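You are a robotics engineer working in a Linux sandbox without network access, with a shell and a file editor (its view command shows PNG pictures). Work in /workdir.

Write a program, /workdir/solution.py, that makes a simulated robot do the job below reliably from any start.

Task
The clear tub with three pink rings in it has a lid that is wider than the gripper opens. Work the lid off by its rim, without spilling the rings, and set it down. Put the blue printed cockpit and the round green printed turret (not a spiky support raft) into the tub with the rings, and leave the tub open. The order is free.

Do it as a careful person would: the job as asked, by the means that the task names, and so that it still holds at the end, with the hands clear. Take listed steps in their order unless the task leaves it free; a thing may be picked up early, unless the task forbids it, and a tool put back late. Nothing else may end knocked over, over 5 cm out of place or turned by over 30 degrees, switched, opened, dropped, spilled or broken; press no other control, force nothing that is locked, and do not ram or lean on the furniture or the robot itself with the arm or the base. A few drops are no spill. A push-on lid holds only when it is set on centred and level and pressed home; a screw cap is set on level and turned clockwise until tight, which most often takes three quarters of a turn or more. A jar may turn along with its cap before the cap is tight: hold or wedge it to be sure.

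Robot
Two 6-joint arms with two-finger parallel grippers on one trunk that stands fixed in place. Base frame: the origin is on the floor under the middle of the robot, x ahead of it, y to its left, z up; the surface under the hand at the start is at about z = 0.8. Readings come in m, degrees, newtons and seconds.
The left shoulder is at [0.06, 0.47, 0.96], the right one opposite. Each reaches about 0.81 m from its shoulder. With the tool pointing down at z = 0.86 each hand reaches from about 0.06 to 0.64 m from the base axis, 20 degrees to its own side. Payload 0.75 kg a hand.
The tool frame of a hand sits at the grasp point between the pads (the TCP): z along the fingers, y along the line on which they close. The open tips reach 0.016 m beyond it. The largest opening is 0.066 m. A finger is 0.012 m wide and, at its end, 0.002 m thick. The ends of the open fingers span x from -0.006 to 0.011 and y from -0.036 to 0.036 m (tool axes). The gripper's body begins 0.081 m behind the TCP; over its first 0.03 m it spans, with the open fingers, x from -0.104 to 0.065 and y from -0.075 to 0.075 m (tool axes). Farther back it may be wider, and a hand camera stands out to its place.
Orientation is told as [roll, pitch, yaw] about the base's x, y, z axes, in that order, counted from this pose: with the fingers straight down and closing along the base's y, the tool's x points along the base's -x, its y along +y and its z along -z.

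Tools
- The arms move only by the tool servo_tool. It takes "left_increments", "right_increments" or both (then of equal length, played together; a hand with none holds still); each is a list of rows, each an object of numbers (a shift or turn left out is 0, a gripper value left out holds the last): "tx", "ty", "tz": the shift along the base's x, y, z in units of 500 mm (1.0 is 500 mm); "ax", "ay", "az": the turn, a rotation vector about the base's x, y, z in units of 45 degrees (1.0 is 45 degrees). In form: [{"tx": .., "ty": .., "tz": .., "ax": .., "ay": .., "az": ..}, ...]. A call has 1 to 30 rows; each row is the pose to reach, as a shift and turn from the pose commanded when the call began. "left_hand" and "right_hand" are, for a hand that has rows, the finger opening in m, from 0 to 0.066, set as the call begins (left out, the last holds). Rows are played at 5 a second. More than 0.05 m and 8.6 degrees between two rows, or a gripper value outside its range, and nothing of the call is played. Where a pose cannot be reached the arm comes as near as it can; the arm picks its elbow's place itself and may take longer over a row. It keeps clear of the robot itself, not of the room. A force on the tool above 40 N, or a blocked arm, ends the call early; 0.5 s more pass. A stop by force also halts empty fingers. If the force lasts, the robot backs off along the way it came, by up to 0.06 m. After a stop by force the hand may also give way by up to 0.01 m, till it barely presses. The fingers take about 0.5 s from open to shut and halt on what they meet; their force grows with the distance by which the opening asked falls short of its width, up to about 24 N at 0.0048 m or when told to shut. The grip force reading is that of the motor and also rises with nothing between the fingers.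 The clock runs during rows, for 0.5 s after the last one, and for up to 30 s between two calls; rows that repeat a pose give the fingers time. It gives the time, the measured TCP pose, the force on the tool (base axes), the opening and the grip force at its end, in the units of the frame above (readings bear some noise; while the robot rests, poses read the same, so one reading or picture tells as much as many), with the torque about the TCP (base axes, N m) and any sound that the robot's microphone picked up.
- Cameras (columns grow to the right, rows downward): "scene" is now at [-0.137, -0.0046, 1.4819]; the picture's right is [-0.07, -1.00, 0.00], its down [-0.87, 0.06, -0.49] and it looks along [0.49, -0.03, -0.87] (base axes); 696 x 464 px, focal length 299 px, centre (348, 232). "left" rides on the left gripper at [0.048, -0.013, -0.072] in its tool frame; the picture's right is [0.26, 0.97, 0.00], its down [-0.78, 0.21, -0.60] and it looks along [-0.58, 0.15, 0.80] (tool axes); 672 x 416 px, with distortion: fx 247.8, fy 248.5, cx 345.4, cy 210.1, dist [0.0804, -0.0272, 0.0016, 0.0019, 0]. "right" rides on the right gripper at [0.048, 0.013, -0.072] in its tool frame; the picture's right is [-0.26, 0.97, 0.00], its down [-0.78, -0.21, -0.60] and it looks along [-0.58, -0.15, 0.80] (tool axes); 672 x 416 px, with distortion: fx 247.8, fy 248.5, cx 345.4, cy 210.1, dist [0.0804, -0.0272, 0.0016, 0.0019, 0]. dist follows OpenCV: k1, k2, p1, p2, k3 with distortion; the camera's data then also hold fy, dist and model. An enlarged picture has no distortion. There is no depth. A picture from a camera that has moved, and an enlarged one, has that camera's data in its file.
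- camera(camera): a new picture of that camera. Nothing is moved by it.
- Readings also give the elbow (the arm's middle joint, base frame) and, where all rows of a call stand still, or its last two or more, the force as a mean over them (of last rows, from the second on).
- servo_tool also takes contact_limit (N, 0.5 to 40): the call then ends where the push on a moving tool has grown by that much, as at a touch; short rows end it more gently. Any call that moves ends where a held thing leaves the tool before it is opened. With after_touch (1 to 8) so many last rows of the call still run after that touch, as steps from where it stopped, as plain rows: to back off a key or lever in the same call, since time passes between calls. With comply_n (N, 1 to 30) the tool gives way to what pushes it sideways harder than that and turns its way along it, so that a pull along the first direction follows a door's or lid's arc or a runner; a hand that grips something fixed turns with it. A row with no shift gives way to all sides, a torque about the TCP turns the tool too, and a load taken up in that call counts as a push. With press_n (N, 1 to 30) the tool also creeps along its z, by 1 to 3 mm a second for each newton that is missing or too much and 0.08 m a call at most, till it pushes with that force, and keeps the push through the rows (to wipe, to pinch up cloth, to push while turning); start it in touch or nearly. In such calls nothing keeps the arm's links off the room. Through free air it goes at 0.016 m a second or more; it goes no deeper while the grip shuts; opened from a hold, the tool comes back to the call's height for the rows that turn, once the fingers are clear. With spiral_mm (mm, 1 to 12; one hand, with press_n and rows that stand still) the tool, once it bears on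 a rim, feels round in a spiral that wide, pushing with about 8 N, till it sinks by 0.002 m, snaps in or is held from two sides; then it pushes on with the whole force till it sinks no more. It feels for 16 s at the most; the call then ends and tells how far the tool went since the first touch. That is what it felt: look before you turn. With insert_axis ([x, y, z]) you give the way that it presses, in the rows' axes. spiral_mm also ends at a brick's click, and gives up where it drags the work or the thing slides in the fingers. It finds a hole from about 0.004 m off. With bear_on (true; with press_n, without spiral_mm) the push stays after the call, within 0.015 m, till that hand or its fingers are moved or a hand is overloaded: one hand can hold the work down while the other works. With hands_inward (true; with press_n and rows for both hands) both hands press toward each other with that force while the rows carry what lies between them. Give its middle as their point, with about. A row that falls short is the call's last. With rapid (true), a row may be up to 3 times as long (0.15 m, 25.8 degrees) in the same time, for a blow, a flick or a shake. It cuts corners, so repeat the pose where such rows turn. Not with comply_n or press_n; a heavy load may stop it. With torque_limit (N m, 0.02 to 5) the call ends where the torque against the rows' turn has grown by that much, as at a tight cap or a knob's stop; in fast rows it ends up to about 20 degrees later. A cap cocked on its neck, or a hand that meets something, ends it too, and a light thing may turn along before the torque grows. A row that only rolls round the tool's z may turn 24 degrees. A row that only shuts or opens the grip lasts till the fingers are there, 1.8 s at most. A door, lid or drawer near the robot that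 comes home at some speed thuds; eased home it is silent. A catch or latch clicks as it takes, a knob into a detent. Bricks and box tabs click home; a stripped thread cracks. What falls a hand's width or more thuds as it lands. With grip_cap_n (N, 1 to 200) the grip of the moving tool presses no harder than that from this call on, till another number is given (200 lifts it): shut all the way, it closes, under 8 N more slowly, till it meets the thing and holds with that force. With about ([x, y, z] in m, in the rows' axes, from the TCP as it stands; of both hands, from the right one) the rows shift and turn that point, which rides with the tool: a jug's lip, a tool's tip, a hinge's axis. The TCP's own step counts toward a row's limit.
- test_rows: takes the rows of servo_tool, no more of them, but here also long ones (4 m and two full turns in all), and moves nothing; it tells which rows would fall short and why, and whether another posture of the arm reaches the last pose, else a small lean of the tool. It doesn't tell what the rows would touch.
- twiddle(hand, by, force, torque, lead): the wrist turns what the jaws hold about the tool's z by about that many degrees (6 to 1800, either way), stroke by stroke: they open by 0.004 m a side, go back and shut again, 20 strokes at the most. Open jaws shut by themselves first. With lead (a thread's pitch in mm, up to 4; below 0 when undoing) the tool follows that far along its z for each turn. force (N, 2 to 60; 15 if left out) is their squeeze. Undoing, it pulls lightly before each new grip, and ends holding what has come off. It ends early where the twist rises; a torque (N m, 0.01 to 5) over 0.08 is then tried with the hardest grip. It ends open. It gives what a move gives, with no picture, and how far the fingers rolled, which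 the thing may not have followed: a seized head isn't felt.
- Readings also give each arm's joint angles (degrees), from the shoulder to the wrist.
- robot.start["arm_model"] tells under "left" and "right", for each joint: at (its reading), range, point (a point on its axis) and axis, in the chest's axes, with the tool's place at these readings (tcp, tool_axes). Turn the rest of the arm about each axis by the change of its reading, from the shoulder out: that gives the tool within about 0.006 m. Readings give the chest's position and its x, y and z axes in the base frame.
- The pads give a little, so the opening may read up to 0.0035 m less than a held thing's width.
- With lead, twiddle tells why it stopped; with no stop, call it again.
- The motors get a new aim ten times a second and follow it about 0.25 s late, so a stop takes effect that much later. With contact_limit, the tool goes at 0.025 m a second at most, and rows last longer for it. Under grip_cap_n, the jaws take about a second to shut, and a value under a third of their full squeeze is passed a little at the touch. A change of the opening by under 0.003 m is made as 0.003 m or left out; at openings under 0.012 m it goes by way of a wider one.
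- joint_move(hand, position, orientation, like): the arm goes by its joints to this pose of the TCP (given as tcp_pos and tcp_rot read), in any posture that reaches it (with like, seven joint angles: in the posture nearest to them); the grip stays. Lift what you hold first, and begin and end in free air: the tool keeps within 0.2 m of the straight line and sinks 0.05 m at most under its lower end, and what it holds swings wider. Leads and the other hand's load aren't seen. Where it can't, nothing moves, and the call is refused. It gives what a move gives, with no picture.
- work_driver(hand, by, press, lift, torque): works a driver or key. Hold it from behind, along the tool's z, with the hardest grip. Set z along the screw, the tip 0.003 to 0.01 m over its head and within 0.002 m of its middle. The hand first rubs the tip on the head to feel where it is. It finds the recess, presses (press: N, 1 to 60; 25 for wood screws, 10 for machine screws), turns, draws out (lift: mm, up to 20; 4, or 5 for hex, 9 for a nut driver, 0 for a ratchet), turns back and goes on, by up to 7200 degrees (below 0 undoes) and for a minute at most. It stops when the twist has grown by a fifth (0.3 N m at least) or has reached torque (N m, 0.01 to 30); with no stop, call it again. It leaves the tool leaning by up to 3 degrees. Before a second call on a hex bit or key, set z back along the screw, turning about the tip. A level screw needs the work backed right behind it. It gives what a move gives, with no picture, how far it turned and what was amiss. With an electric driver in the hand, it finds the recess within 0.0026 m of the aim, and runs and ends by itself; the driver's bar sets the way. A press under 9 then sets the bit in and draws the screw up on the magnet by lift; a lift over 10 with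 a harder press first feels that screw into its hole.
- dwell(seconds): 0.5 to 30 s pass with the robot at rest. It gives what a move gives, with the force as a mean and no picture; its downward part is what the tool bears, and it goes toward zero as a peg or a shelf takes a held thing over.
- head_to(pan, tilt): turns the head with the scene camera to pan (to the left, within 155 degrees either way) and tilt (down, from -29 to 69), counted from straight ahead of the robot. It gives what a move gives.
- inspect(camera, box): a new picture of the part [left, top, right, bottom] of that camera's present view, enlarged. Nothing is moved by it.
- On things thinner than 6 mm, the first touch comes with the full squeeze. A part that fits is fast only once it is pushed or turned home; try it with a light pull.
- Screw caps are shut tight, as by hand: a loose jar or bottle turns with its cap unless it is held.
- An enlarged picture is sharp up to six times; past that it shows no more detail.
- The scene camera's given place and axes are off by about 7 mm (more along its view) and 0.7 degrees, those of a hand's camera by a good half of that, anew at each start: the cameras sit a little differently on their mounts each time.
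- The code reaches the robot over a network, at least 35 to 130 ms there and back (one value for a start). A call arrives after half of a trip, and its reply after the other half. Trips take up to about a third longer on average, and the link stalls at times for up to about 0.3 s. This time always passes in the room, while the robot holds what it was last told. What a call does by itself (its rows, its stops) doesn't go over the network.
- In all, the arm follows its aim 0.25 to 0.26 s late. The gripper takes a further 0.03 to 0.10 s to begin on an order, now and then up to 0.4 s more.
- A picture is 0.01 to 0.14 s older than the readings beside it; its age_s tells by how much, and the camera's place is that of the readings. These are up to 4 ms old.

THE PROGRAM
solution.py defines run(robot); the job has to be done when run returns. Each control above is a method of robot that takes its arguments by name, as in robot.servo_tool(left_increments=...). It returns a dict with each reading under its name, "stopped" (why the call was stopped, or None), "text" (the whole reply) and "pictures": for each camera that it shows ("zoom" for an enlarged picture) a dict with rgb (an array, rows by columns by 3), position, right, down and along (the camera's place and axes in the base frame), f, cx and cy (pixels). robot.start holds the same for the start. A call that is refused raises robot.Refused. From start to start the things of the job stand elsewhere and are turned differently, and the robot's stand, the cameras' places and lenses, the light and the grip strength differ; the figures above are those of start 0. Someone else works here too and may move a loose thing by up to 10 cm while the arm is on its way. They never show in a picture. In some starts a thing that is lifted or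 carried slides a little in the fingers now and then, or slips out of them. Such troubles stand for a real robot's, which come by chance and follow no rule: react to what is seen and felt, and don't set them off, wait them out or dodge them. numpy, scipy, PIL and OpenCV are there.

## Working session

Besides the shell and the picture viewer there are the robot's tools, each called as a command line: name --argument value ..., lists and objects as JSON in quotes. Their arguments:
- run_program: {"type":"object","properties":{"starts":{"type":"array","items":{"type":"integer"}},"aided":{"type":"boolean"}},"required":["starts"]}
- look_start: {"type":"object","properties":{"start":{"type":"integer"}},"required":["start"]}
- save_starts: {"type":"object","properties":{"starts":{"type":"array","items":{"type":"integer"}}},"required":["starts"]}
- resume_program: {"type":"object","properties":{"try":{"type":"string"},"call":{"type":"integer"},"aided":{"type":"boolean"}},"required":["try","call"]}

Start 0 reads:
time: 0.0
left_tcp_pos: [0.2772, 0.0865, 1.0813]
left_tcp_rot: [0.7, 0.4, -0.1]
left_contact_force: [0.4, -0.7, 1.0]
left_moment: [0.01, -0.04, 0.01]
left_grip_width: 0.066
left_grasp_force: 0.0
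left_joint angles: [60.5, 17.8, 0.0, 61.9, 0.0, 101.1, 60.4]
left_elbow: [0.1329, 0.3411, 1.227]
right_tcp_pos: [0.2626, -0.1231, 1.0863]
right_tcp_rot: [-0.7, 0.3, 0.0]
right_contact_force: [0.3, -0.5, 0.6]
right_moment: [-0.03, 0.06, 0.03]
right_grip_width: 0.066
right_grasp_force: 0.0
right_joint angles: [59.7, 9.3, 0.0, 73.2, 0.0, 98.3, 59.6]
right_elbow: [0.1142, -0.378, 1.247]
chest position: [0.0001, -0.0, 0.96]
chest axes: [[1.0, -0.0002, 0.0], [0.0002, 1.0, 0.0], [0.0, 0.0, 1.0]]
head pan, tilt: [-3.8, 60.5]
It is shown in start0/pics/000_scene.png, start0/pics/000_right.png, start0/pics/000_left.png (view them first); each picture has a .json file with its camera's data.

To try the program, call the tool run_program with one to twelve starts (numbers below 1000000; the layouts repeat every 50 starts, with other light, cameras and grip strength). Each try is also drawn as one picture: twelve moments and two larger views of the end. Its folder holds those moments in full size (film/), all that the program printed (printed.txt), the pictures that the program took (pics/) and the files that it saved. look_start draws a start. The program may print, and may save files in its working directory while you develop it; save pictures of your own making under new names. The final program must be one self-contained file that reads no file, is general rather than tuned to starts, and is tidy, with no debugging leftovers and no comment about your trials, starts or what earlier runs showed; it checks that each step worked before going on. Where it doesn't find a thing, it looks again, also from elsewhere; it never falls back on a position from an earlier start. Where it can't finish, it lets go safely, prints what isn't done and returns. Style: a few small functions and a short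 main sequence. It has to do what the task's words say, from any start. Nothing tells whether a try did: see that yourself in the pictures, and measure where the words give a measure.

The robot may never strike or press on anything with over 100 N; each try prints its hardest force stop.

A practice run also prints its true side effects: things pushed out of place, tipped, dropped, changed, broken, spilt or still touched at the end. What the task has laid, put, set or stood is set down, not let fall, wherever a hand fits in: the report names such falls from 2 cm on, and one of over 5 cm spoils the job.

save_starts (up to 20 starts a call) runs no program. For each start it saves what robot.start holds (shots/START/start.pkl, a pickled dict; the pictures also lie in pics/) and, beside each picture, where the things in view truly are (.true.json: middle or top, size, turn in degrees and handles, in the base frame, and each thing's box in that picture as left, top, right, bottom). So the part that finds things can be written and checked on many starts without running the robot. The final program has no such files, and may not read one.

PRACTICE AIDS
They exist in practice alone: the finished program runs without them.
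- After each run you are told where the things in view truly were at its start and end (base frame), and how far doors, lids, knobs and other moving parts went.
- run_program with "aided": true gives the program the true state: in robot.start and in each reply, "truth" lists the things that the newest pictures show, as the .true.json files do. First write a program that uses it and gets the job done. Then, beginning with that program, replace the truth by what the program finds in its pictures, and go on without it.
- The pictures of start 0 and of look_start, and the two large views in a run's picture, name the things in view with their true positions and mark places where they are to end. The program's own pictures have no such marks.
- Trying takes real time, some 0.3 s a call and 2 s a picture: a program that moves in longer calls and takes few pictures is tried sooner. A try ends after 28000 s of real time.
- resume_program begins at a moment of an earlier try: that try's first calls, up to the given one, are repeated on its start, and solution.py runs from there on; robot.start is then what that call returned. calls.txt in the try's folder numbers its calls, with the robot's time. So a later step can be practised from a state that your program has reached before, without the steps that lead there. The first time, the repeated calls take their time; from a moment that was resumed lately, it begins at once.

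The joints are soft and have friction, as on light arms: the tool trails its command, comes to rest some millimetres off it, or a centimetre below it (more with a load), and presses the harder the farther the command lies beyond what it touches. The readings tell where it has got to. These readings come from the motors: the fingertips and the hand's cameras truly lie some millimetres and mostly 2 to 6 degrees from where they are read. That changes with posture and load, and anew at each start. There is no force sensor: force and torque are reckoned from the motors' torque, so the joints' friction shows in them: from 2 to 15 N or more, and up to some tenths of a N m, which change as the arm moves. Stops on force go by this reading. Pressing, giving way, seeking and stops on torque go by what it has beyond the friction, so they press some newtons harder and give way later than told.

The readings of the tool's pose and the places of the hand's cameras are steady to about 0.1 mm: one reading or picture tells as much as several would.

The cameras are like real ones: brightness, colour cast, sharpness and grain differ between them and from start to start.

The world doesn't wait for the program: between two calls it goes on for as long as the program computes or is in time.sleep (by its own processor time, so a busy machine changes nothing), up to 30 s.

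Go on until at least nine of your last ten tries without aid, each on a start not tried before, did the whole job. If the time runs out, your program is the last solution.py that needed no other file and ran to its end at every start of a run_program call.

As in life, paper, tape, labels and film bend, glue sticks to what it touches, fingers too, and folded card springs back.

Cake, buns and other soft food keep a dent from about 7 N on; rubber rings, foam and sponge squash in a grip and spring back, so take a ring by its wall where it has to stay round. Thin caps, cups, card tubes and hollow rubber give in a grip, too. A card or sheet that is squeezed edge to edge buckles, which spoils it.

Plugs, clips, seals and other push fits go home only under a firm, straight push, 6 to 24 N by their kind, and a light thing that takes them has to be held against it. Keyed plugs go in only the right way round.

```bash
cd /workdir; ls -laR . | head -50; cat start0/pics/*.json; nproc; free -g; python3 -c "import numpy, scipy, cv2, PIL; print(numpy.__version__, scipy.__version__, cv2.__version__, PIL.__version__)"; pip list 2>/dev/null
```

```text
.:
total 16
drwxr-xr-x  4 agent agent 4096 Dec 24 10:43 .
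drwxr-xr-x 22 root  root  4096 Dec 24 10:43 ..
drwxr-xr-x  2 agent agent 4096 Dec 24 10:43 pics
drwxr-xr-x  3 agent agent 4096 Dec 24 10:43 start0

./pics:
total 8
drwxr-xr-x 2 agent agent 4096 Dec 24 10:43 .
drwxr-xr-x 4 agent agent 4096 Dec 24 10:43 ..

./start0:
total 12
drwxr-xr-x 3 agent agent 4096 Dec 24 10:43 .
drwxr-xr-x 4 agent agent 4096 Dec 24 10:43 ..
drwxr-xr-x 2 agent agent 4096 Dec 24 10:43 pics

./start0/pics:
total 1180
drwxr-xr-x 2 agent agent   4096 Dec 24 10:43 .
drwxr-xr-x 3 agent agent   4096 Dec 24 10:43 ..
-rw-r--r-- 1 agent agent    275 Jan  1  1970 000_left.json
-rw-r--r-- 1 agent agent 355538 Jan  1  1970 000_left.png
-rw-r--r-- 1 agent agent    276 Jan  1  1970 000_right.json
-rw-r--r-- 1 agent agent 353025 Jan  1  1970 000_right.png
-rw-r--r-- 1 agent agent    199 Jan  1  1970 000_scene.json
-rw-r--r-- 1 agent agent 473554 Jan  1  1970 000_scene.png
{"position": [0.2287, 0.0732, 1.1536], "right": [-0.2558, 0.9666, 0.0132], "down": [0.7798, 0.1983, 0.5938], "along": [0.5714, 0.1623, -0.8045], "f": 247.8, "cx": 345.4, "cy": 210.1, "fy": 248.5, "dist": [0.0804, -0.0272, 0.0016, 0.0019, 0], "model": "radial", "age_s": 0.03}{"position": [0.2142, -0.109, 1.1591], "right": [0.254, 0.9671, -0.0132], "down": [0.779, -0.1965, 0.5955], "along": [0.5733, -0.1615, -0.8032], "f": 247.8, "cx": 345.4, "cy": 210.1, "fy": 248.5, "dist": [0.0804, -0.0272, 0.0016, 0.0019, 0], "model": "radial", "age_s": 0.034}{"position": [-0.137, -0.0046, 1.4819], "right": [-0.0668, -0.9978, 0.0], "down": [-0.8682, 0.0581, -0.4928], "along": [0.4917, -0.0329, -0.8701], "f": 298.9, "cx": 348.0, "cy": 232.0, "age_s": 0.03}2
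               total        used        free      shared  buff/cache   available
Mem:               3           0           3           0           0           3
Swap:              0           0           0
2.3.5 1.16.1 4.12.0 12.3.0
```

View /workdir/start0/pics/000_scene.png

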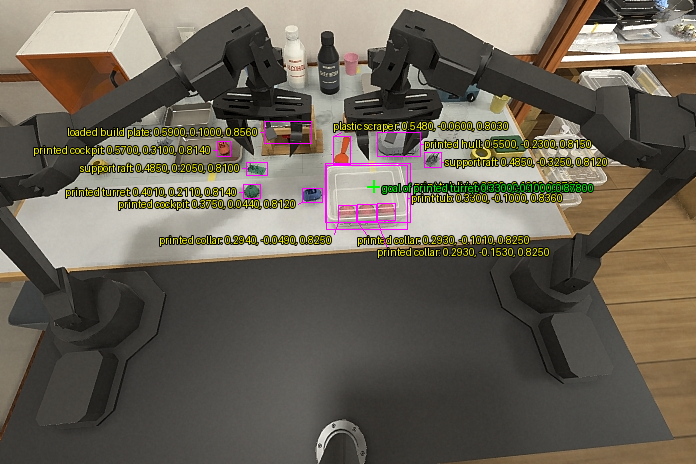

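View /workdir/start0/pics/000_right.png

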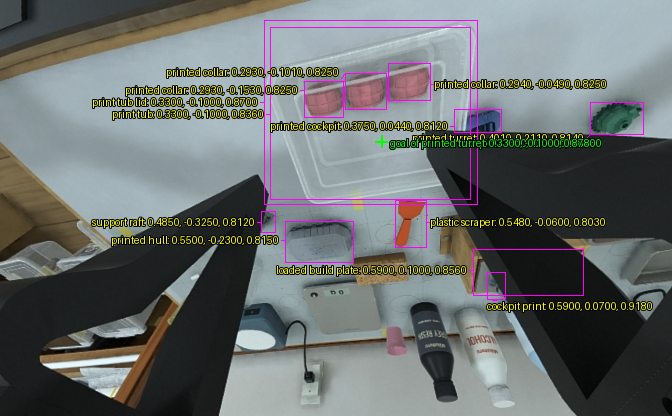

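View /workdir/start0/pics/000_left.png

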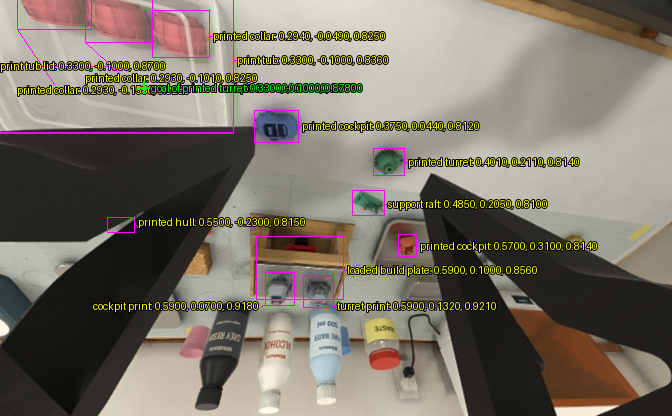

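save_starts --starts '[0,1,2,3,4,5,6,7,8,9,10,11,12,13,14,15,16,17,18,19]'

```text
shots/0: start.pkl, pics/000_scene.true.json, pics/000_right.true.json, pics/000_left.true.json
shots/1: start.pkl, pics/000_scene.true.json, pics/000_right.true.json, pics/000_left.true.json
shots/2: start.pkl, pics/000_scene.true.json, pics/000_right.true.json, pics/000_left.true.json
shots/3: start.pkl, pics/000_scene.true.json, pics/000_right.true.json, pics/000_left.true.json
shots/4: start.pkl, pics/000_scene.true.json, pics/000_right.true.json, pics/000_left.true.json
shots/5: start.pkl, pics/000_scene.true.json, pics/000_right.true.json, pics/000_left.true.json
shots/6: start.pkl, pics/000_scene.true.json, pics/000_right.true.json, pics/000_left.true.json
shots/7: start.pkl, pics/000_scene.true.json, pics/000_right.true.json, pics/000_left.true.json
shots/8: start.pkl, pics/000_scene.true.json, pics/000_right.true.json, pics/000_left.true.json
shots/9: start.pkl, pics/000_scene.true.json, pics/000_right.true.json, pics/000_left.true.json
shots/10: start.pkl, pics/000_scene.true.json, pics/000_right.true.json, pics/000_left.true.json
shots/11: start.pkl, pics/000_scene.true.json, pics/000_right.true.json, pics/000_left.true.json
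shots/12: start.pkl, pics/000_scene.true.json, pics/000_right.true.json, pics/000_left.true.json
shots/13: start.pkl, pics/000_scene.true.json, pics/000_right.true.json, pics/000_left.true.json
shots/14: start.pkl, pics/000_scene.true.json, pics/000_right.true.json, pics/000_left.true.json
shots/15: start.pkl, pics/000_scene.true.json, pics/000_right.true.json, pics/000_left.true.json
shots/16: start.pkl, pics/000_scene.true.json, pics/000_right.true.json, pics/000_left.true.json
shots/17: start.pkl, pics/000_scene.true.json, pics/000_right.true.json, pics/000_left.true.json
shots/18: start.pkl, pics/000_scene.true.json, pics/000_right.true.json, pics/000_left.true.json
shots/19: start.pkl, pics/000_scene.true.json, pics/000_right.true.json, pics/000_left.true.json
```

look_start --start 1

```text
time: 0.0
left_tcp_pos: [0.2816, 0.0689, 1.0566]
left_tcp_rot: [0.7, 0.5, 0.0]
left_contact_force: [-0.4, 0.6, -0.7]
left_moment: [-0.1, 0.0, 0.02]
left_grip_width: 0.0659
left_grasp_force: 0.1
left_joint angles: [61.0, 21.1, 0.0, 61.6, 0.1, 98.2, 61.0]
left_elbow: [0.1389, 0.327, 1.2179]
right_tcp_pos: [0.2946, -0.1974, 1.1277]
right_tcp_rot: [-0.4, 0.4, 0.0]
right_contact_force: [0.3, 0.5, 0.2]
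right_moment: [0.01, 0.07, 0.0]
right_grip_width: 0.0659
right_grasp_force: 0.0
right_joint angles: [49.3, 2.0, 0.0, 74.6, 0.0, 104.0, 49.2]
right_elbow: [0.106, -0.417, 1.2581]
chest position: [-0.0, -0.0001, 0.96]
chest axes: [[1.0, 0.0, 0.0], [0.0, 1.0, 0.0], [0.0, 0.0, 1.0]]
head pan, tilt: [-8.2, 47.1]
pictures: runs/002_start1/pics/000_scene.png, runs/002_start1/pics/000_right.png, runs/002_start1/pics/000_left.png
```

```bash
cd /workdir; python3 -c "
import pickle,json
d=pickle.load(open('shots/0/start.pkl','rb'))
for k,v in d.items():
    if k=='pictures':
        for c,p in v.items(): print(c,{a:(b if a!='rgb' else b.shape) for a,b in p.items()})
    else: print(repr(k),v)
"; cat shots/0/pics/000_scene.true.json; ls shots/0/pics
```

```text
'stopped' None
'text' time: 0.0
left_tcp_pos: [0.2772, 0.0865, 1.0813]
left_tcp_rot: [0.7, 0.4, -0.1]
left_contact_force: [0.4, -0.7, 1.0]
left_moment: [0.01, -0.04, 0.01]
left_grip_width: 0.066
left_grasp_force: 0.0
left_joint angles: [60.5, 17.8, 0.0, 61.9, 0.0, 101.1, 60.4]
left_elbow: [0.1329, 0.3411, 1.227]
right_tcp_pos: [0.2626, -0.1231, 1.0863]
right_tcp_rot: [-0.7, 0.3, 0.0]
right_contact_force: [0.3, -0.5, 0.6]
right_moment: [-0.03, 0.06, 0.03]
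right_grip_width: 0.066
right_grasp_force: 0.0
right_joint angles: [59.7, 9.3, 0.0, 73.2, 0.0, 98.3, 59.6]
right_elbow: [0.1142, -0.378, 1.247]
chest position: [0.0001, -0.0, 0.96]
chest axes: [[1.0, -0.0002, 0.0], [0.0002, 1.0, 0.0], [0.0, 0.0, 1.0]]
head pan, tilt: [-3.8, 60.5]
'time' 0.0
'left_tcp_pos' [0.2772, 0.0865, 1.0813]
'left_tcp_rot' [0.7, 0.4, -0.1]
'left_contact_force' [0.4, -0.7, 1.0]
'left_moment' [0.01, -0.04, 0.01]
'left_grip_width' 0.066
'left_grasp_force' 0.0
'left_joint angles' [60.5, 17.8, 0.0, 61.9, 0.0, 101.1, 60.4]
'left_elbow' [0.1329, 0.3411, 1.227]
'right_tcp_pos' [0.2626, -0.1231, 1.0863]
'right_tcp_rot' [-0.7, 0.3, 0.0]
'right_contact_force' [0.3, -0.5, 0.6]
'right_moment' [-0.03, 0.06, 0.03]
'right_grip_width' 0.066
'right_grasp_force' 0.0
'right_joint angles' [59.7, 9.3, 0.0, 73.2, 0.0, 98.3, 59.6]
'right_elbow' [0.1142, -0.378, 1.247]
'chest position' [0.0001, -0.0, 0.96]
'chest axes' [[1.0, -0.0002, 0.0], [0.0002, 1.0, 0.0], [0.0, 0.0, 1.0]]
'head pan, tilt' [-3.8, 60.5]
scene {'position': array([-0.137 , -0.0046,  1.4819]), 'right': array([-0.0668, -0.9978,  0.    ]), 'down': array([-0.8682,  0.0581, -0.4928]), 'along': array([ 0.4917, -0.0329, -0.8701]), 'f': 298.9, 'cx': 348.0, 'cy': 232.0, 'age_s': 0.03, 'rgb': (464, 696, 3)}
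right {'position': array([ 0.2142, -0.109 ,  1.1591]), 'right': array([ 0.254 ,  0.9671, -0.0132]), 'down': array([ 0.779 , -0.1965,  0.5955]), 'along': array([ 0.5733, -0.1615, -0.8032]), 'f': 247.8, 'cx': 345.4, 'cy': 210.1, 'fy': 248.5, 'dist': array([ 0.0804, -0.0272,  0.0016,  0.0019,  0.    ]), 'model': 'radial', 'age_s': 0.034, 'rgb': (416, 672, 3)}
left {'position': array([0.2287, 0.0732, 1.1536]), 'right': array([-0.2558,  0.9666,  0.0132]), 'down': array([0.7798, 0.1983, 0.5938]), 'along': array([ 0.5714,  0.1623, -0.8045]), 'f': 247.8, 'cx': 345.4, 'cy': 210.1, 'fy': 248.5, 'dist': array([ 0.0804, -0.0272,  0.0016,  0.0019,  0.    ]), 'model': 'radial', 'age_s': 0.03, 'rgb': (416, 672, 3)}
'arm_model' {'left': {'at': [60.48, 17.8, 0.0, 61.91, 0.02, 101.15, 60.36], 'range': [[-175.0, 175.0], [-104.0, 70.0], [0.0, 0.0], [2.0, 178.0], [-175.0, 175.0], [-105.0, 126.0], [-175.0, 175.0]], 'point': [[0.06, 0.47, -0.048], [0.06, 0.47, 0.0], [0.06, 0.47, 0.0], [0.1331, 0.3408, 0.2674], [0.2301, 0.1696, 0.3031], [0.2786, 0.084, 0.321], [0.2778, 0.0853, 0.2163]], 'axis': [[0.0, 0.0, -1.0], [0.8702, 0.4928, 0.0], [0.0, 0.0, 0.0], [0.8702, 0.4928, 0.0], [-0.4849, 0.8562, -0.1786], [0.8702, 0.4927, -0.0004], [0.0078, -0.0129, 0.9999]], 'slides': [False, False, False, False, False, False, False], 'tcp': [0.2771, 0.0866, 0.1213], 'tool_axes': [[-1.0, 0.0014, 0.007], [0.0015, 0.9999, 0.0129], [-0.007, 0.0129, -0.9999]]}, 'right': {'at': [59.75, 9.26, 0.0, 73.15, -0.03, 98.33, 59.64], 'range': [[-175.0, 175.0], [-104.0, 70.0], [0.0, 0.0], [2.0, 178.0], [-175.0, 175.0], [-105.0, 126.0], [-175.0, 175.0]], 'point': [[0.06, -0.47, -0.0481], [0.06, -0.47, 0.0], [0.06, -0.47, 0.0], [0.1139, -0.3775, 0.2865], [0.2138, -0.2063, 0.3129], [0.2638, -0.1207, 0.3261], [0.2631, -0.1219, 0.2214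]], 'axis': [[0.0, 0.0, 1.0], [-0.8638, 0.5038, 0.0], [0.0, 0.0, 0.0], [-0.8638, 0.5038, 0.0], [0.4994, 0.8562, 0.1321], [-0.8638, 0.5039, -0.0006], [-0.006, -0.0114, -0.9999]], 'slides': [False, False, False, False, False, False, False], 'tcp': [0.2626, -0.1229, 0.1264], 'tool_axes': [[-1.0, -0.001, 0.0052], [-0.001, 0.9999, -0.0114], [-0.0052, -0.0114, -0.9999]]}}
{"time_s": 0.0, "things": [{"name": "print tub", "centre": [0.33, -0.1, 0.836], "size": [0.189, 0.154, 0.072], "yaw": -90.0, "tilt": 0, "foot_top_z": [0.8, 0.872], "box": [326, 165, 407, 229]}, {"name": "printed cockpit", "centre": [0.375, 0.044, 0.812], "size": [0.032, 0.053, 0.024], "yaw": -170.0, "tilt": 0, "foot_top_z": [0.8, 0.824], "box": [302, 188, 322, 202]}, {"name": "printed turret", "centre": [0.401, 0.211, 0.814], "size": [0.038, 0.037, 0.029], "yaw": -140.0, "tilt": 0, "foot_top_z": [0.8, 0.829], "box": [243, 184, 260, 198]}, {"name": "print tub lid", "centre": [0.33, -0.1, 0.87], "size": [0.205, 0.17, 0.011], "yaw": -90.0, "tilt": 0, "foot_top_z": [0.864, 0.875], "box": [325, 163, 410, 222]}, {"name": "printed collar", "centre": [0.293, -0.101, 0.825], "size": [0.046, 0.044, 0.029], "yaw": -91.0, "tilt": 90, "foot_top_z": [0.803, 0.847], "box": [357, 204, 376, 221]}, {"name": "printed collar", "centre": [0.293, -0.153, 0.825], "size": [0.046, 0.044, 0.029], "yaw": -91.0, "tilt": 90, "foot_top_z": [0.803, 0.847], "box": [377, 203, 395, 220]}, {"name": "printed collar", "centre": [0.294, -0.049, 0.825], "size": [0.046, 0.044, 0.029], "yaw": -91.0, "tilt": 90, "foot_top_z": [0.803, 0.847], "box": [338, 205, 356, 222]}, {"name": "cockpit print", "centre": [0.59, 0.07, 0.918], "size": [0.042, 0.044, 0.031], "yaw": -90.0, "tilt": 0, "foot_top_z": [0.902, 0.933]}, {"name": "turret print", "centre": [0.59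, 0.132, 0.921], "size": [0.042, 0.044, 0.037], "yaw": -90.0, "tilt": 0, "foot_top_z": [0.902, 0.939]}, {"name": "support raft", "centre": [0.485, 0.205, 0.81], "size": [0.05, 0.028, 0.02], "yaw": -110.0, "tilt": 0, "foot_top_z": [0.8, 0.82], "box": [246, 162, 267, 175]}, {"name": "loaded build plate", "centre": [0.59, 0.1, 0.856], "size": [0.132, 0.08, 0.092], "yaw": -90.0, "tilt": 0, "foot_top_z": [0.81, 0.902], "box": [264, 121, 311, 143]}, {"name": "support raft", "centre": [0.485, -0.325, 0.812], "size": [0.05, 0.028, 0.024], "yaw": -50.0, "tilt": 0, "foot_top_z": [0.8, 0.824], "box": [424, 152, 441, 167]}, {"name": "plastic scraper", "centre": [0.548, -0.06, 0.803], "size": [0.112, 0.048, 0.006], "yaw": -15.0, "tilt": 0, "foot_top_z": [0.8, 0.806], "box": [333, 136, 350, 164]}, {"name": "printed hull", "centre": [0.55, -0.23, 0.815], "size": [0.13, 0.078, 0.03], "yaw": -90.0, "tilt": 0, "foot_top_z": [0.8, 0.83], "box": [377, 132, 420, 156]}, {"name": "printed cockpit", "centre": [0.57, 0.31, 0.814], "size": [0.03, 0.048, 0.022], "yaw": -70.0, "tilt": 0, "foot_top_z": [0.803, 0.825], "box": [217, 141, 230, 156]}]}000_left.json
000_left.png
000_left.true.json
000_right.json
000_right.png
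000_right.true.json
000_scene.json
000_scene.png
000_scene.true.json
```

View /workdir/runs/002_start1/pics/000_scene.png

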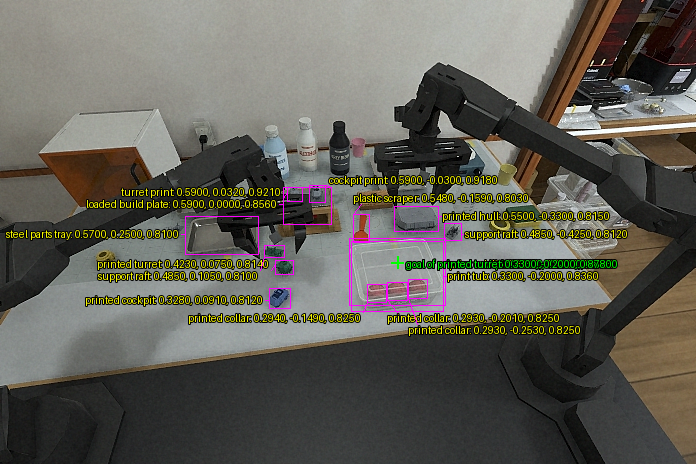

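```bash
cd /workdir; cat > tab.py <<'E'
import json,glob,pickle,sys
for s in sorted(int(p.split('/')[1]) for p in glob.glob('shots/*')):
    T={}
    for c in ['scene','left','right']:
        for t in json.load(open(f'shots/{s}/pics/000_{c}.true.json'))['things']:
            T[(t['name'],tuple(t['centre']))]=t
    d=pickle.load(open(f'shots/{s}/start.pkl','rb'))
    print('---',s,d['left_tcp_pos'],d['right_tcp_pos'],d['head pan, tilt'],d['chest position'],d['chest axes'][0],d['pictures']['scene']['position'],d['pictures']['scene']['f'])
    for k,t in sorted(T.items()):
        if len(sys.argv)>1 or t['name'] in('print tub','printed cockpit','printed turret','print tub lid','support raft'):
            print('   ',t['name'],t['centre'],t['size'],t['yaw'],t['tilt'])
E
python3 tab.py
```

```text
--- 0 [0.2772, 0.0865, 1.0813] [0.2626, -0.1231, 1.0863] [-3.8, 60.5] [0.0001, -0.0, 0.96] [1.0, -0.0002, 0.0] [-0.137  -0.0046  1.4819] 298.9
    print tub [0.33, -0.1, 0.836] [0.189, 0.154, 0.072] -90.0 0
    print tub lid [0.33, -0.1, 0.87] [0.205, 0.17, 0.011] -90.0 0
    printed cockpit [0.375, 0.044, 0.812] [0.032, 0.053, 0.024] -170.0 0
    printed cockpit [0.57, 0.31, 0.814] [0.03, 0.048, 0.022] -70.0 0
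    printed turret [0.401, 0.211, 0.814] [0.038, 0.037, 0.029] -140.0 0
    support raft [0.485, -0.325, 0.812] [0.05, 0.028, 0.024] -50.0 0
    support raft [0.485, 0.205, 0.81] [0.05, 0.028, 0.02] -110.0 0
--- 1 [0.2816, 0.0689, 1.0566] [0.2946, -0.1974, 1.1277] [-8.2, 47.1] [-0.0, -0.0001, 0.96] [1.0, 0.0, 0.0] [-0.1227 -0.0121  1.5002] 320.4
    print tub [0.33, -0.2, 0.836] [0.189, 0.154, 0.072] -90.0 0
    print tub lid [0.33, -0.2, 0.87] [0.205, 0.17, 0.011] -90.0 0
    printed cockpit [0.328, 0.091, 0.812] [0.032, 0.053, 0.024] -130.0 0
    printed cockpit [0.57, 0.21, 0.814] [0.03, 0.048, 0.022] -70.0 0
    printed turret [0.423, 0.075, 0.814] [0.038, 0.037, 0.029] 180.0 0
    support raft [0.485, -0.425, 0.812] [0.05, 0.028, 0.024] -50.0 0
    support raft [0.485, 0.105, 0.81] [0.05, 0.028, 0.02] -110.0 0
--- 2 [0.2827, 0.0662, 1.0581] [0.3117, -0.1677, 1.1148] [-8.7, 57.9] [-0.0, -0.0002, 0.9602] [1.0, 0.0, 0.0] [-0.1345 -0.0111  1.4851] 293.6
    print tub [0.38, -0.15, 0.836] [0.189, 0.154, 0.072] -90.0 0
    print tub lid [0.38, -0.15, 0.87] [0.205, 0.17, 0.011] -90.0 0
    printed cockpit [0.381, 0.054, 0.812] [0.032, 0.053, 0.024] 29.0 0
    printed turret [0.418, 0.213, 0.814] [0.038, 0.037, 0.029] 50.0 0
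    support raft [0.535, -0.375, 0.812] [0.05, 0.028, 0.024] -50.0 0
    support raft [0.535, 0.155, 0.81] [0.05, 0.028, 0.02] -110.0 0
--- 3 [0.2739, 0.0957, 1.0951] [0.3163, -0.1598, 1.0587] [2.6, 63.3] [-0.0, 0.0001, 0.9599] [1.0, 0.0, 0.0] [-0.1406  0.0029  1.4785] 341.3
    print tub [0.33, -0.1, 0.836] [0.189, 0.154, 0.072] -90.0 0
    print tub lid [0.33, -0.1, 0.87] [0.205, 0.17, 0.011] -90.0 0
    printed cockpit [0.245, 0.162, 0.812] [0.032, 0.053, 0.024] -73.0 0
    printed turret [0.466, 0.134, 0.814] [0.038, 0.037, 0.029] 128.0 0
    support raft [0.485, -0.325, 0.812] [0.05, 0.028, 0.024] -50.0 0
    support raft [0.485, 0.205, 0.81] [0.05, 0.028, 0.02] -110.0 0
--- 4 [0.331, 0.1262, 1.0577] [0.2749, -0.0918, 1.0578] [-5.5, 43.8] [-0.0002, -0.0, 0.9601] [1.0, 0.0, 0.0] [-0.1193 -0.0085  1.5051] 289.8
    print tub [0.38, -0.1, 0.836] [0.189, 0.154, 0.072] -90.0 0
    print tub lid [0.38, -0.1, 0.87] [0.205, 0.17, 0.011] -90.0 0
    printed cockpit [0.345, 0.037, 0.812] [0.032, 0.053, 0.024] -180.0 0
    printed cockpit [0.62, 0.31, 0.814] [0.03, 0.048, 0.022] -70.0 0
    printed turret [0.491, 0.271, 0.814] [0.038, 0.037, 0.029] 19.0 0
    support raft [0.535, -0.325, 0.812] [0.05, 0.028, 0.024] -50.0 0
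    support raft [0.535, 0.205, 0.81] [0.05, 0.028, 0.02] -110.0 0
--- 5 [0.2873, 0.0394, 1.0565] [0.3643, -0.2918, 1.0594] [-2.4, 54.9] [0.0001, 0.0001, 0.9602] [1.0, -0.0002, 0.0] [-0.1303 -0.0032  1.489 ] 261.8
    print tub [0.38, -0.2, 0.836] [0.189, 0.154, 0.072] -90.0 0
    print tub lid [0.38, -0.2, 0.87] [0.205, 0.17, 0.011] -90.0 0
    printed cockpit [0.365, -0.005, 0.812] [0.032, 0.053, 0.024] -169.0 0
    printed turret [0.397, 0.114, 0.814] [0.038, 0.037, 0.029] -174.0 0
    support raft [0.535, -0.425, 0.812] [0.05, 0.028, 0.024] -50.0 0
    support raft [0.535, 0.105, 0.81] [0.05, 0.028, 0.02] -110.0 0
--- 6 [0.2839, 0.0621, 1.0966] [0.2645, -0.1193, 1.1032] [-0.5, 55.8] [0.0001, 0.0, 0.96] [1.0, 0.0, 0.0] [-1.3120e-01 -6.0000e-04  1.4879e+00] 290.8
    print tub [0.43, -0.15, 0.836] [0.189, 0.154, 0.072] -90.0 0
    print tub lid [0.43, -0.15, 0.87] [0.205, 0.17, 0.011] -90.0 0
    printed cockpit [0.347, 0.07, 0.812] [0.032, 0.053, 0.024] 85.0 0
    printed turret [0.385, 0.162, 0.814] [0.038, 0.037, 0.029] 78.0 0
    support raft [0.585, 0.155, 0.81] [0.05, 0.028, 0.02] -110.0 0
--- 7 [0.2871, 0.0428, 1.0565] [0.291, -0.2029, 1.1452] [3.1, 50.7] [-0.0, 0.0, 0.9599] [1.0, 0.0, 0.0] [-0.1256  0.0044  1.4948] 292.0
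    print tub [0.38, -0.2, 0.836] [0.189, 0.154, 0.072] -90.0 0
    print tub lid [0.38, -0.2, 0.87] [0.205, 0.17, 0.011] -90.0 0
    printed cockpit [0.274, 0.133, 0.812] [0.032, 0.053, 0.024] 63.0 0
    printed turret [0.471, 0.124, 0.814] [0.038, 0.037, 0.029] 72.0 0
    support raft [0.535, 0.105, 0.81] [0.05, 0.028, 0.02] -110.0 0
--- 8 [0.2835, 0.0582, 1.0574] [0.3452, -0.2355, 1.0864] [-5.7, 49.7] [0.0002, 0.0, 0.96] [1.0, -0.0002, 0.0] [-0.1249 -0.0081  1.4963] 325.8
    print tub [0.38, -0.2, 0.836] [0.189, 0.154, 0.072] -90.0 0
    print tub lid [0.38, -0.2, 0.87] [0.205, 0.17, 0.011] -90.0 0
    printed cockpit [0.352, 0.168, 0.812] [0.032, 0.053, 0.024] -38.0 0
    printed cockpit [0.62, 0.21, 0.814] [0.03, 0.048, 0.022] -70.0 0
    printed turret [0.562, 0.015, 0.814] [0.038, 0.037, 0.029] -23.0 0
    support raft [0.535, -0.425, 0.812] [0.05, 0.028, 0.024] -50.0 0
    support raft [0.535, 0.105, 0.81] [0.05, 0.028, 0.02] -110.0 0
--- 9 [0.2874, 0.0417, 1.0573] [0.3434, -0.238, 1.0591] [3.4, 45.8] [0.0, -0.0001, 0.96] [1.0, 0.0, 0.0] [-0.1208  0.0052  1.502 ] 306.8
    print tub [0.38, -0.15, 0.836] [0.189, 0.154, 0.072] -90.0 0
    print tub lid [0.38, -0.15, 0.87] [0.205, 0.17, 0.011] -90.0 0
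    printed cockpit [0.429, 0.038, 0.812] [0.032, 0.053, 0.024] -86.0 0
    printed turret [0.344, 0.021, 0.814] [0.038, 0.037, 0.029] -38.0 0
    support raft [0.535, -0.375, 0.812] [0.05, 0.028, 0.024] -50.0 0
    support raft [0.535, 0.155, 0.81] [0.05, 0.028, 0.02] -110.0 0
--- 10 [0.2887, 0.0283, 1.0571] [0.2714, -0.2282, 1.1567] [-20.9, 60.3] [0.0001, -0.0, 0.9601] [1.0, -0.0002, 0.0] [-0.1412 -0.025   1.4821] 285.6
    print tub [0.43, -0.2, 0.836] [0.189, 0.154, 0.072] -90.0 0
    print tub lid [0.43, -0.2, 0.87] [0.205, 0.17, 0.011] -90.0 0
    printed cockpit [0.336, 0.071, 0.812] [0.032, 0.053, 0.024] -162.0 0
    printed turret [0.557, -0.052, 0.814] [0.038, 0.037, 0.029] -82.0 0
    support raft [0.585, 0.105, 0.81] [0.05, 0.028, 0.02] -110.0 0
--- 11 [0.2809, 0.0725, 1.0576] [0.3899, -0.2443, 1.0582] [3.2, 47.6] [-0.0002, -0.0001, 0.96] [1.0, 0.0, 0.0] [-0.1225  0.0047  1.4994] 340.8
    print tub [0.33, -0.2, 0.836] [0.189, 0.154, 0.072] -90.0 0
    print tub lid [0.33, -0.2, 0.87] [0.205, 0.17, 0.011] -90.0 0
    printed cockpit [0.377, 0.183, 0.812] [0.032, 0.053, 0.024] -128.0 0
    printed turret [0.418, -0.027, 0.814] [0.038, 0.037, 0.029] 63.0 0
    support raft [0.485, -0.425, 0.812] [0.05, 0.028, 0.024] -50.0 0
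    support raft [0.485, 0.105, 0.81] [0.05, 0.028, 0.02] -110.0 0
--- 12 [0.2751, 0.091, 1.0577] [0.3187, -0.154, 1.0583] [0.1, 51.0] [-0.0002, 0.0, 0.9601] [1.0, -0.0002, 0.0] [-1.2580e-01  2.0000e-04  1.4943e+00] 339.4
    print tub [0.38, -0.15, 0.836] [0.189, 0.154, 0.072] -90.0 0
    print tub lid [0.38, -0.15, 0.87] [0.205, 0.17, 0.011] -90.0 0
    printed cockpit [0.331, 0.171, 0.812] [0.032, 0.053, 0.024] 83.0 0
    printed turret [0.455, 0.218, 0.814] [0.038, 0.037, 0.029] -94.0 0
    support raft [0.535, -0.375, 0.812] [0.05, 0.028, 0.024] -50.0 0
    support raft [0.535, 0.155, 0.81] [0.05, 0.028, 0.02] -110.0 0
--- 13 [0.2767, 0.0884, 1.058] [0.3116, -0.1675, 1.0588] [-8.6, 57.4] [0.0001, -0.0001, 0.9598] [1.0, 0.0, 0.0] [-0.1339 -0.0111  1.4857] 271.4
    print tub [0.43, -0.1, 0.836] [0.189, 0.154, 0.072] -90.0 0
    print tub lid [0.43, -0.1, 0.87] [0.205, 0.17, 0.011] -90.0 0
    printed cockpit [0.546, 0.071, 0.812] [0.032, 0.053, 0.024] 169.0 0
    printed turret [0.603, 0.046, 0.814] [0.038, 0.037, 0.029] 112.0 0
    support raft [0.585, -0.325, 0.812] [0.05, 0.028, 0.024] -50.0 0
    support raft [0.585, 0.205, 0.81] [0.05, 0.028, 0.02] -110.0 0
--- 14 [0.2867, 0.0459, 1.0569] [0.3116, -0.1675, 1.059] [-11.5, 63.4] [-0.0001, -0.0, 0.96] [1.0, 0.0, 0.0] [-0.142  -0.0132  1.4784] 318.5
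    print tub [0.33, -0.15, 0.836] [0.189, 0.154, 0.072] -90.0 0
    print tub lid [0.33, -0.15, 0.87] [0.205, 0.17, 0.011] -90.0 0
    printed cockpit [0.224, 0.191, 0.812] [0.032, 0.053, 0.024] -75.0 0
    printed cockpit [0.57, 0.26, 0.814] [0.03, 0.048, 0.022] -70.0 0
    printed turret [0.447, -0.026, 0.814] [0.038, 0.037, 0.029] -137.0 0
    support raft [0.485, -0.375, 0.812] [0.05, 0.028, 0.024] -50.0 0
    support raft [0.485, 0.155, 0.81] [0.05, 0.028, 0.02] -110.0 0
--- 15 [0.2869, 0.0464, 1.0867] [0.3305, -0.2565, 1.089] [-23.9, 58.0] [0.0, 0.0, 0.9601] [1.0, 0.0, 0.0] [-0.1401 -0.0297  1.485 ] 276.4
    print tub [0.33, -0.2, 0.836] [0.189, 0.154, 0.072] -90.0 0
    print tub lid [0.33, -0.2, 0.87] [0.205, 0.17, 0.011] -90.0 0
    printed cockpit [0.386, 0.148, 0.812] [0.032, 0.053, 0.024] 174.0 0
    printed cockpit [0.57, 0.21, 0.814] [0.03, 0.048, 0.022] -70.0 0
    printed turret [0.387, -0.003, 0.814] [0.038, 0.037, 0.029] 112.0 0
    support raft [0.485, -0.425, 0.812] [0.05, 0.028, 0.024] -50.0 0
    support raft [0.485, 0.105, 0.81] [0.05, 0.028, 0.02] -110.0 0
--- 16 [0.2629, 0.1234, 1.1172] [0.261, -0.1267, 1.0919] [-20.4, 54.0] [0.0, 0.0, 0.96] [1.0, 0.0, 0.0] [-0.134  -0.0271  1.4902] 268.1
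    print tub [0.38, -0.15, 0.836] [0.189, 0.154, 0.072] -90.0 0
    print tub lid [0.38, -0.15, 0.87] [0.205, 0.17, 0.011] -90.0 0
    printed cockpit [0.274, 0.18, 0.812] [0.032, 0.053, 0.024] -35.0 0
    printed turret [0.365, 0.166, 0.814] [0.038, 0.037, 0.029] -99.0 0
    support raft [0.535, 0.155, 0.81] [0.05, 0.028, 0.02] -110.0 0
--- 17 [0.2824, 0.0688, 1.0577] [0.3506, -0.2285, 1.0807] [1.5, 57.0] [0.0001, -0.0002, 0.9601] [1.0, -0.0002, 0.0] [-0.1326  0.002   1.4863] 333.8
    print tub [0.38, -0.15, 0.836] [0.189, 0.154, 0.072] -90.0 0
    print tub lid [0.38, -0.15, 0.87] [0.205, 0.17, 0.011] -90.0 0
    printed cockpit [0.367, 0.182, 0.812] [0.032, 0.053, 0.024] -173.0 0
    printed turret [0.401, 0.002, 0.814] [0.038, 0.037, 0.029] 48.0 0
    support raft [0.535, -0.375, 0.812] [0.05, 0.028, 0.024] -50.0 0
    support raft [0.535, 0.155, 0.81] [0.05, 0.028, 0.02] -110.0 0
--- 18 [0.2867, 0.0438, 1.0565] [0.3412, -0.242, 1.0595] [-26.7, 61.0] [-0.0001, -0.0, 0.9599] [1.0, 0.0, 0.0] [-0.145  -0.0312  1.4813] 280.2
    print tub [0.38, -0.2, 0.836] [0.189, 0.154, 0.072] -90.0 0
    print tub lid [0.38, -0.2, 0.87] [0.205, 0.17, 0.011] -90.0 0
    printed cockpit [0.382, 0.082, 0.812] [0.032, 0.053, 0.024] -177.0 0
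    printed cockpit [0.62, 0.21, 0.814] [0.03, 0.048, 0.022] -70.0 0
    printed turret [0.442, -0.056, 0.814] [0.038, 0.037, 0.029] 116.0 0
    support raft [0.535, -0.425, 0.812] [0.05, 0.028, 0.024] -50.0 0
    support raft [0.535, 0.105, 0.81] [0.05, 0.028, 0.02] -110.0 0
--- 19 [0.2847, 0.0549, 1.0894] [0.2977, -0.192, 1.0878] [0.1, 50.6] [-0.0, -0.0001, 0.9599] [1.0, 0.0, 0.0] [-1.254e-01  1.000e-04  1.495e+00] 322.3
    print tub [0.38, -0.2, 0.836] [0.189, 0.154, 0.072] -90.0 0
    print tub lid [0.38, -0.2, 0.87] [0.205, 0.17, 0.011] -90.0 0
    printed cockpit [0.346, -0.049, 0.812] [0.032, 0.053, 0.024] -27.0 0
    printed turret [0.412, 0.142, 0.814] [0.038, 0.037, 0.029] -45.0 0
    support raft [0.535, -0.425, 0.812] [0.05, 0.028, 0.024] -50.0 0
    support raft [0.535, 0.105, 0.81] [0.05, 0.028, 0.02] -110.0 0
```

```bash
cd /workdir; python3 -c "
from PIL import Image
for k in range(0,20,6):
    W=Image.new('RGB',(696*2,464*3))
    for i in range(6):
        if k+i<20: W.paste(Image.open(f'shots/{k+i}/pics/000_scene.png'),((i%2)*696,(i//2)*464))
    W.save(f'pics/m{k}.png')
"
```

```text
(no output)
```

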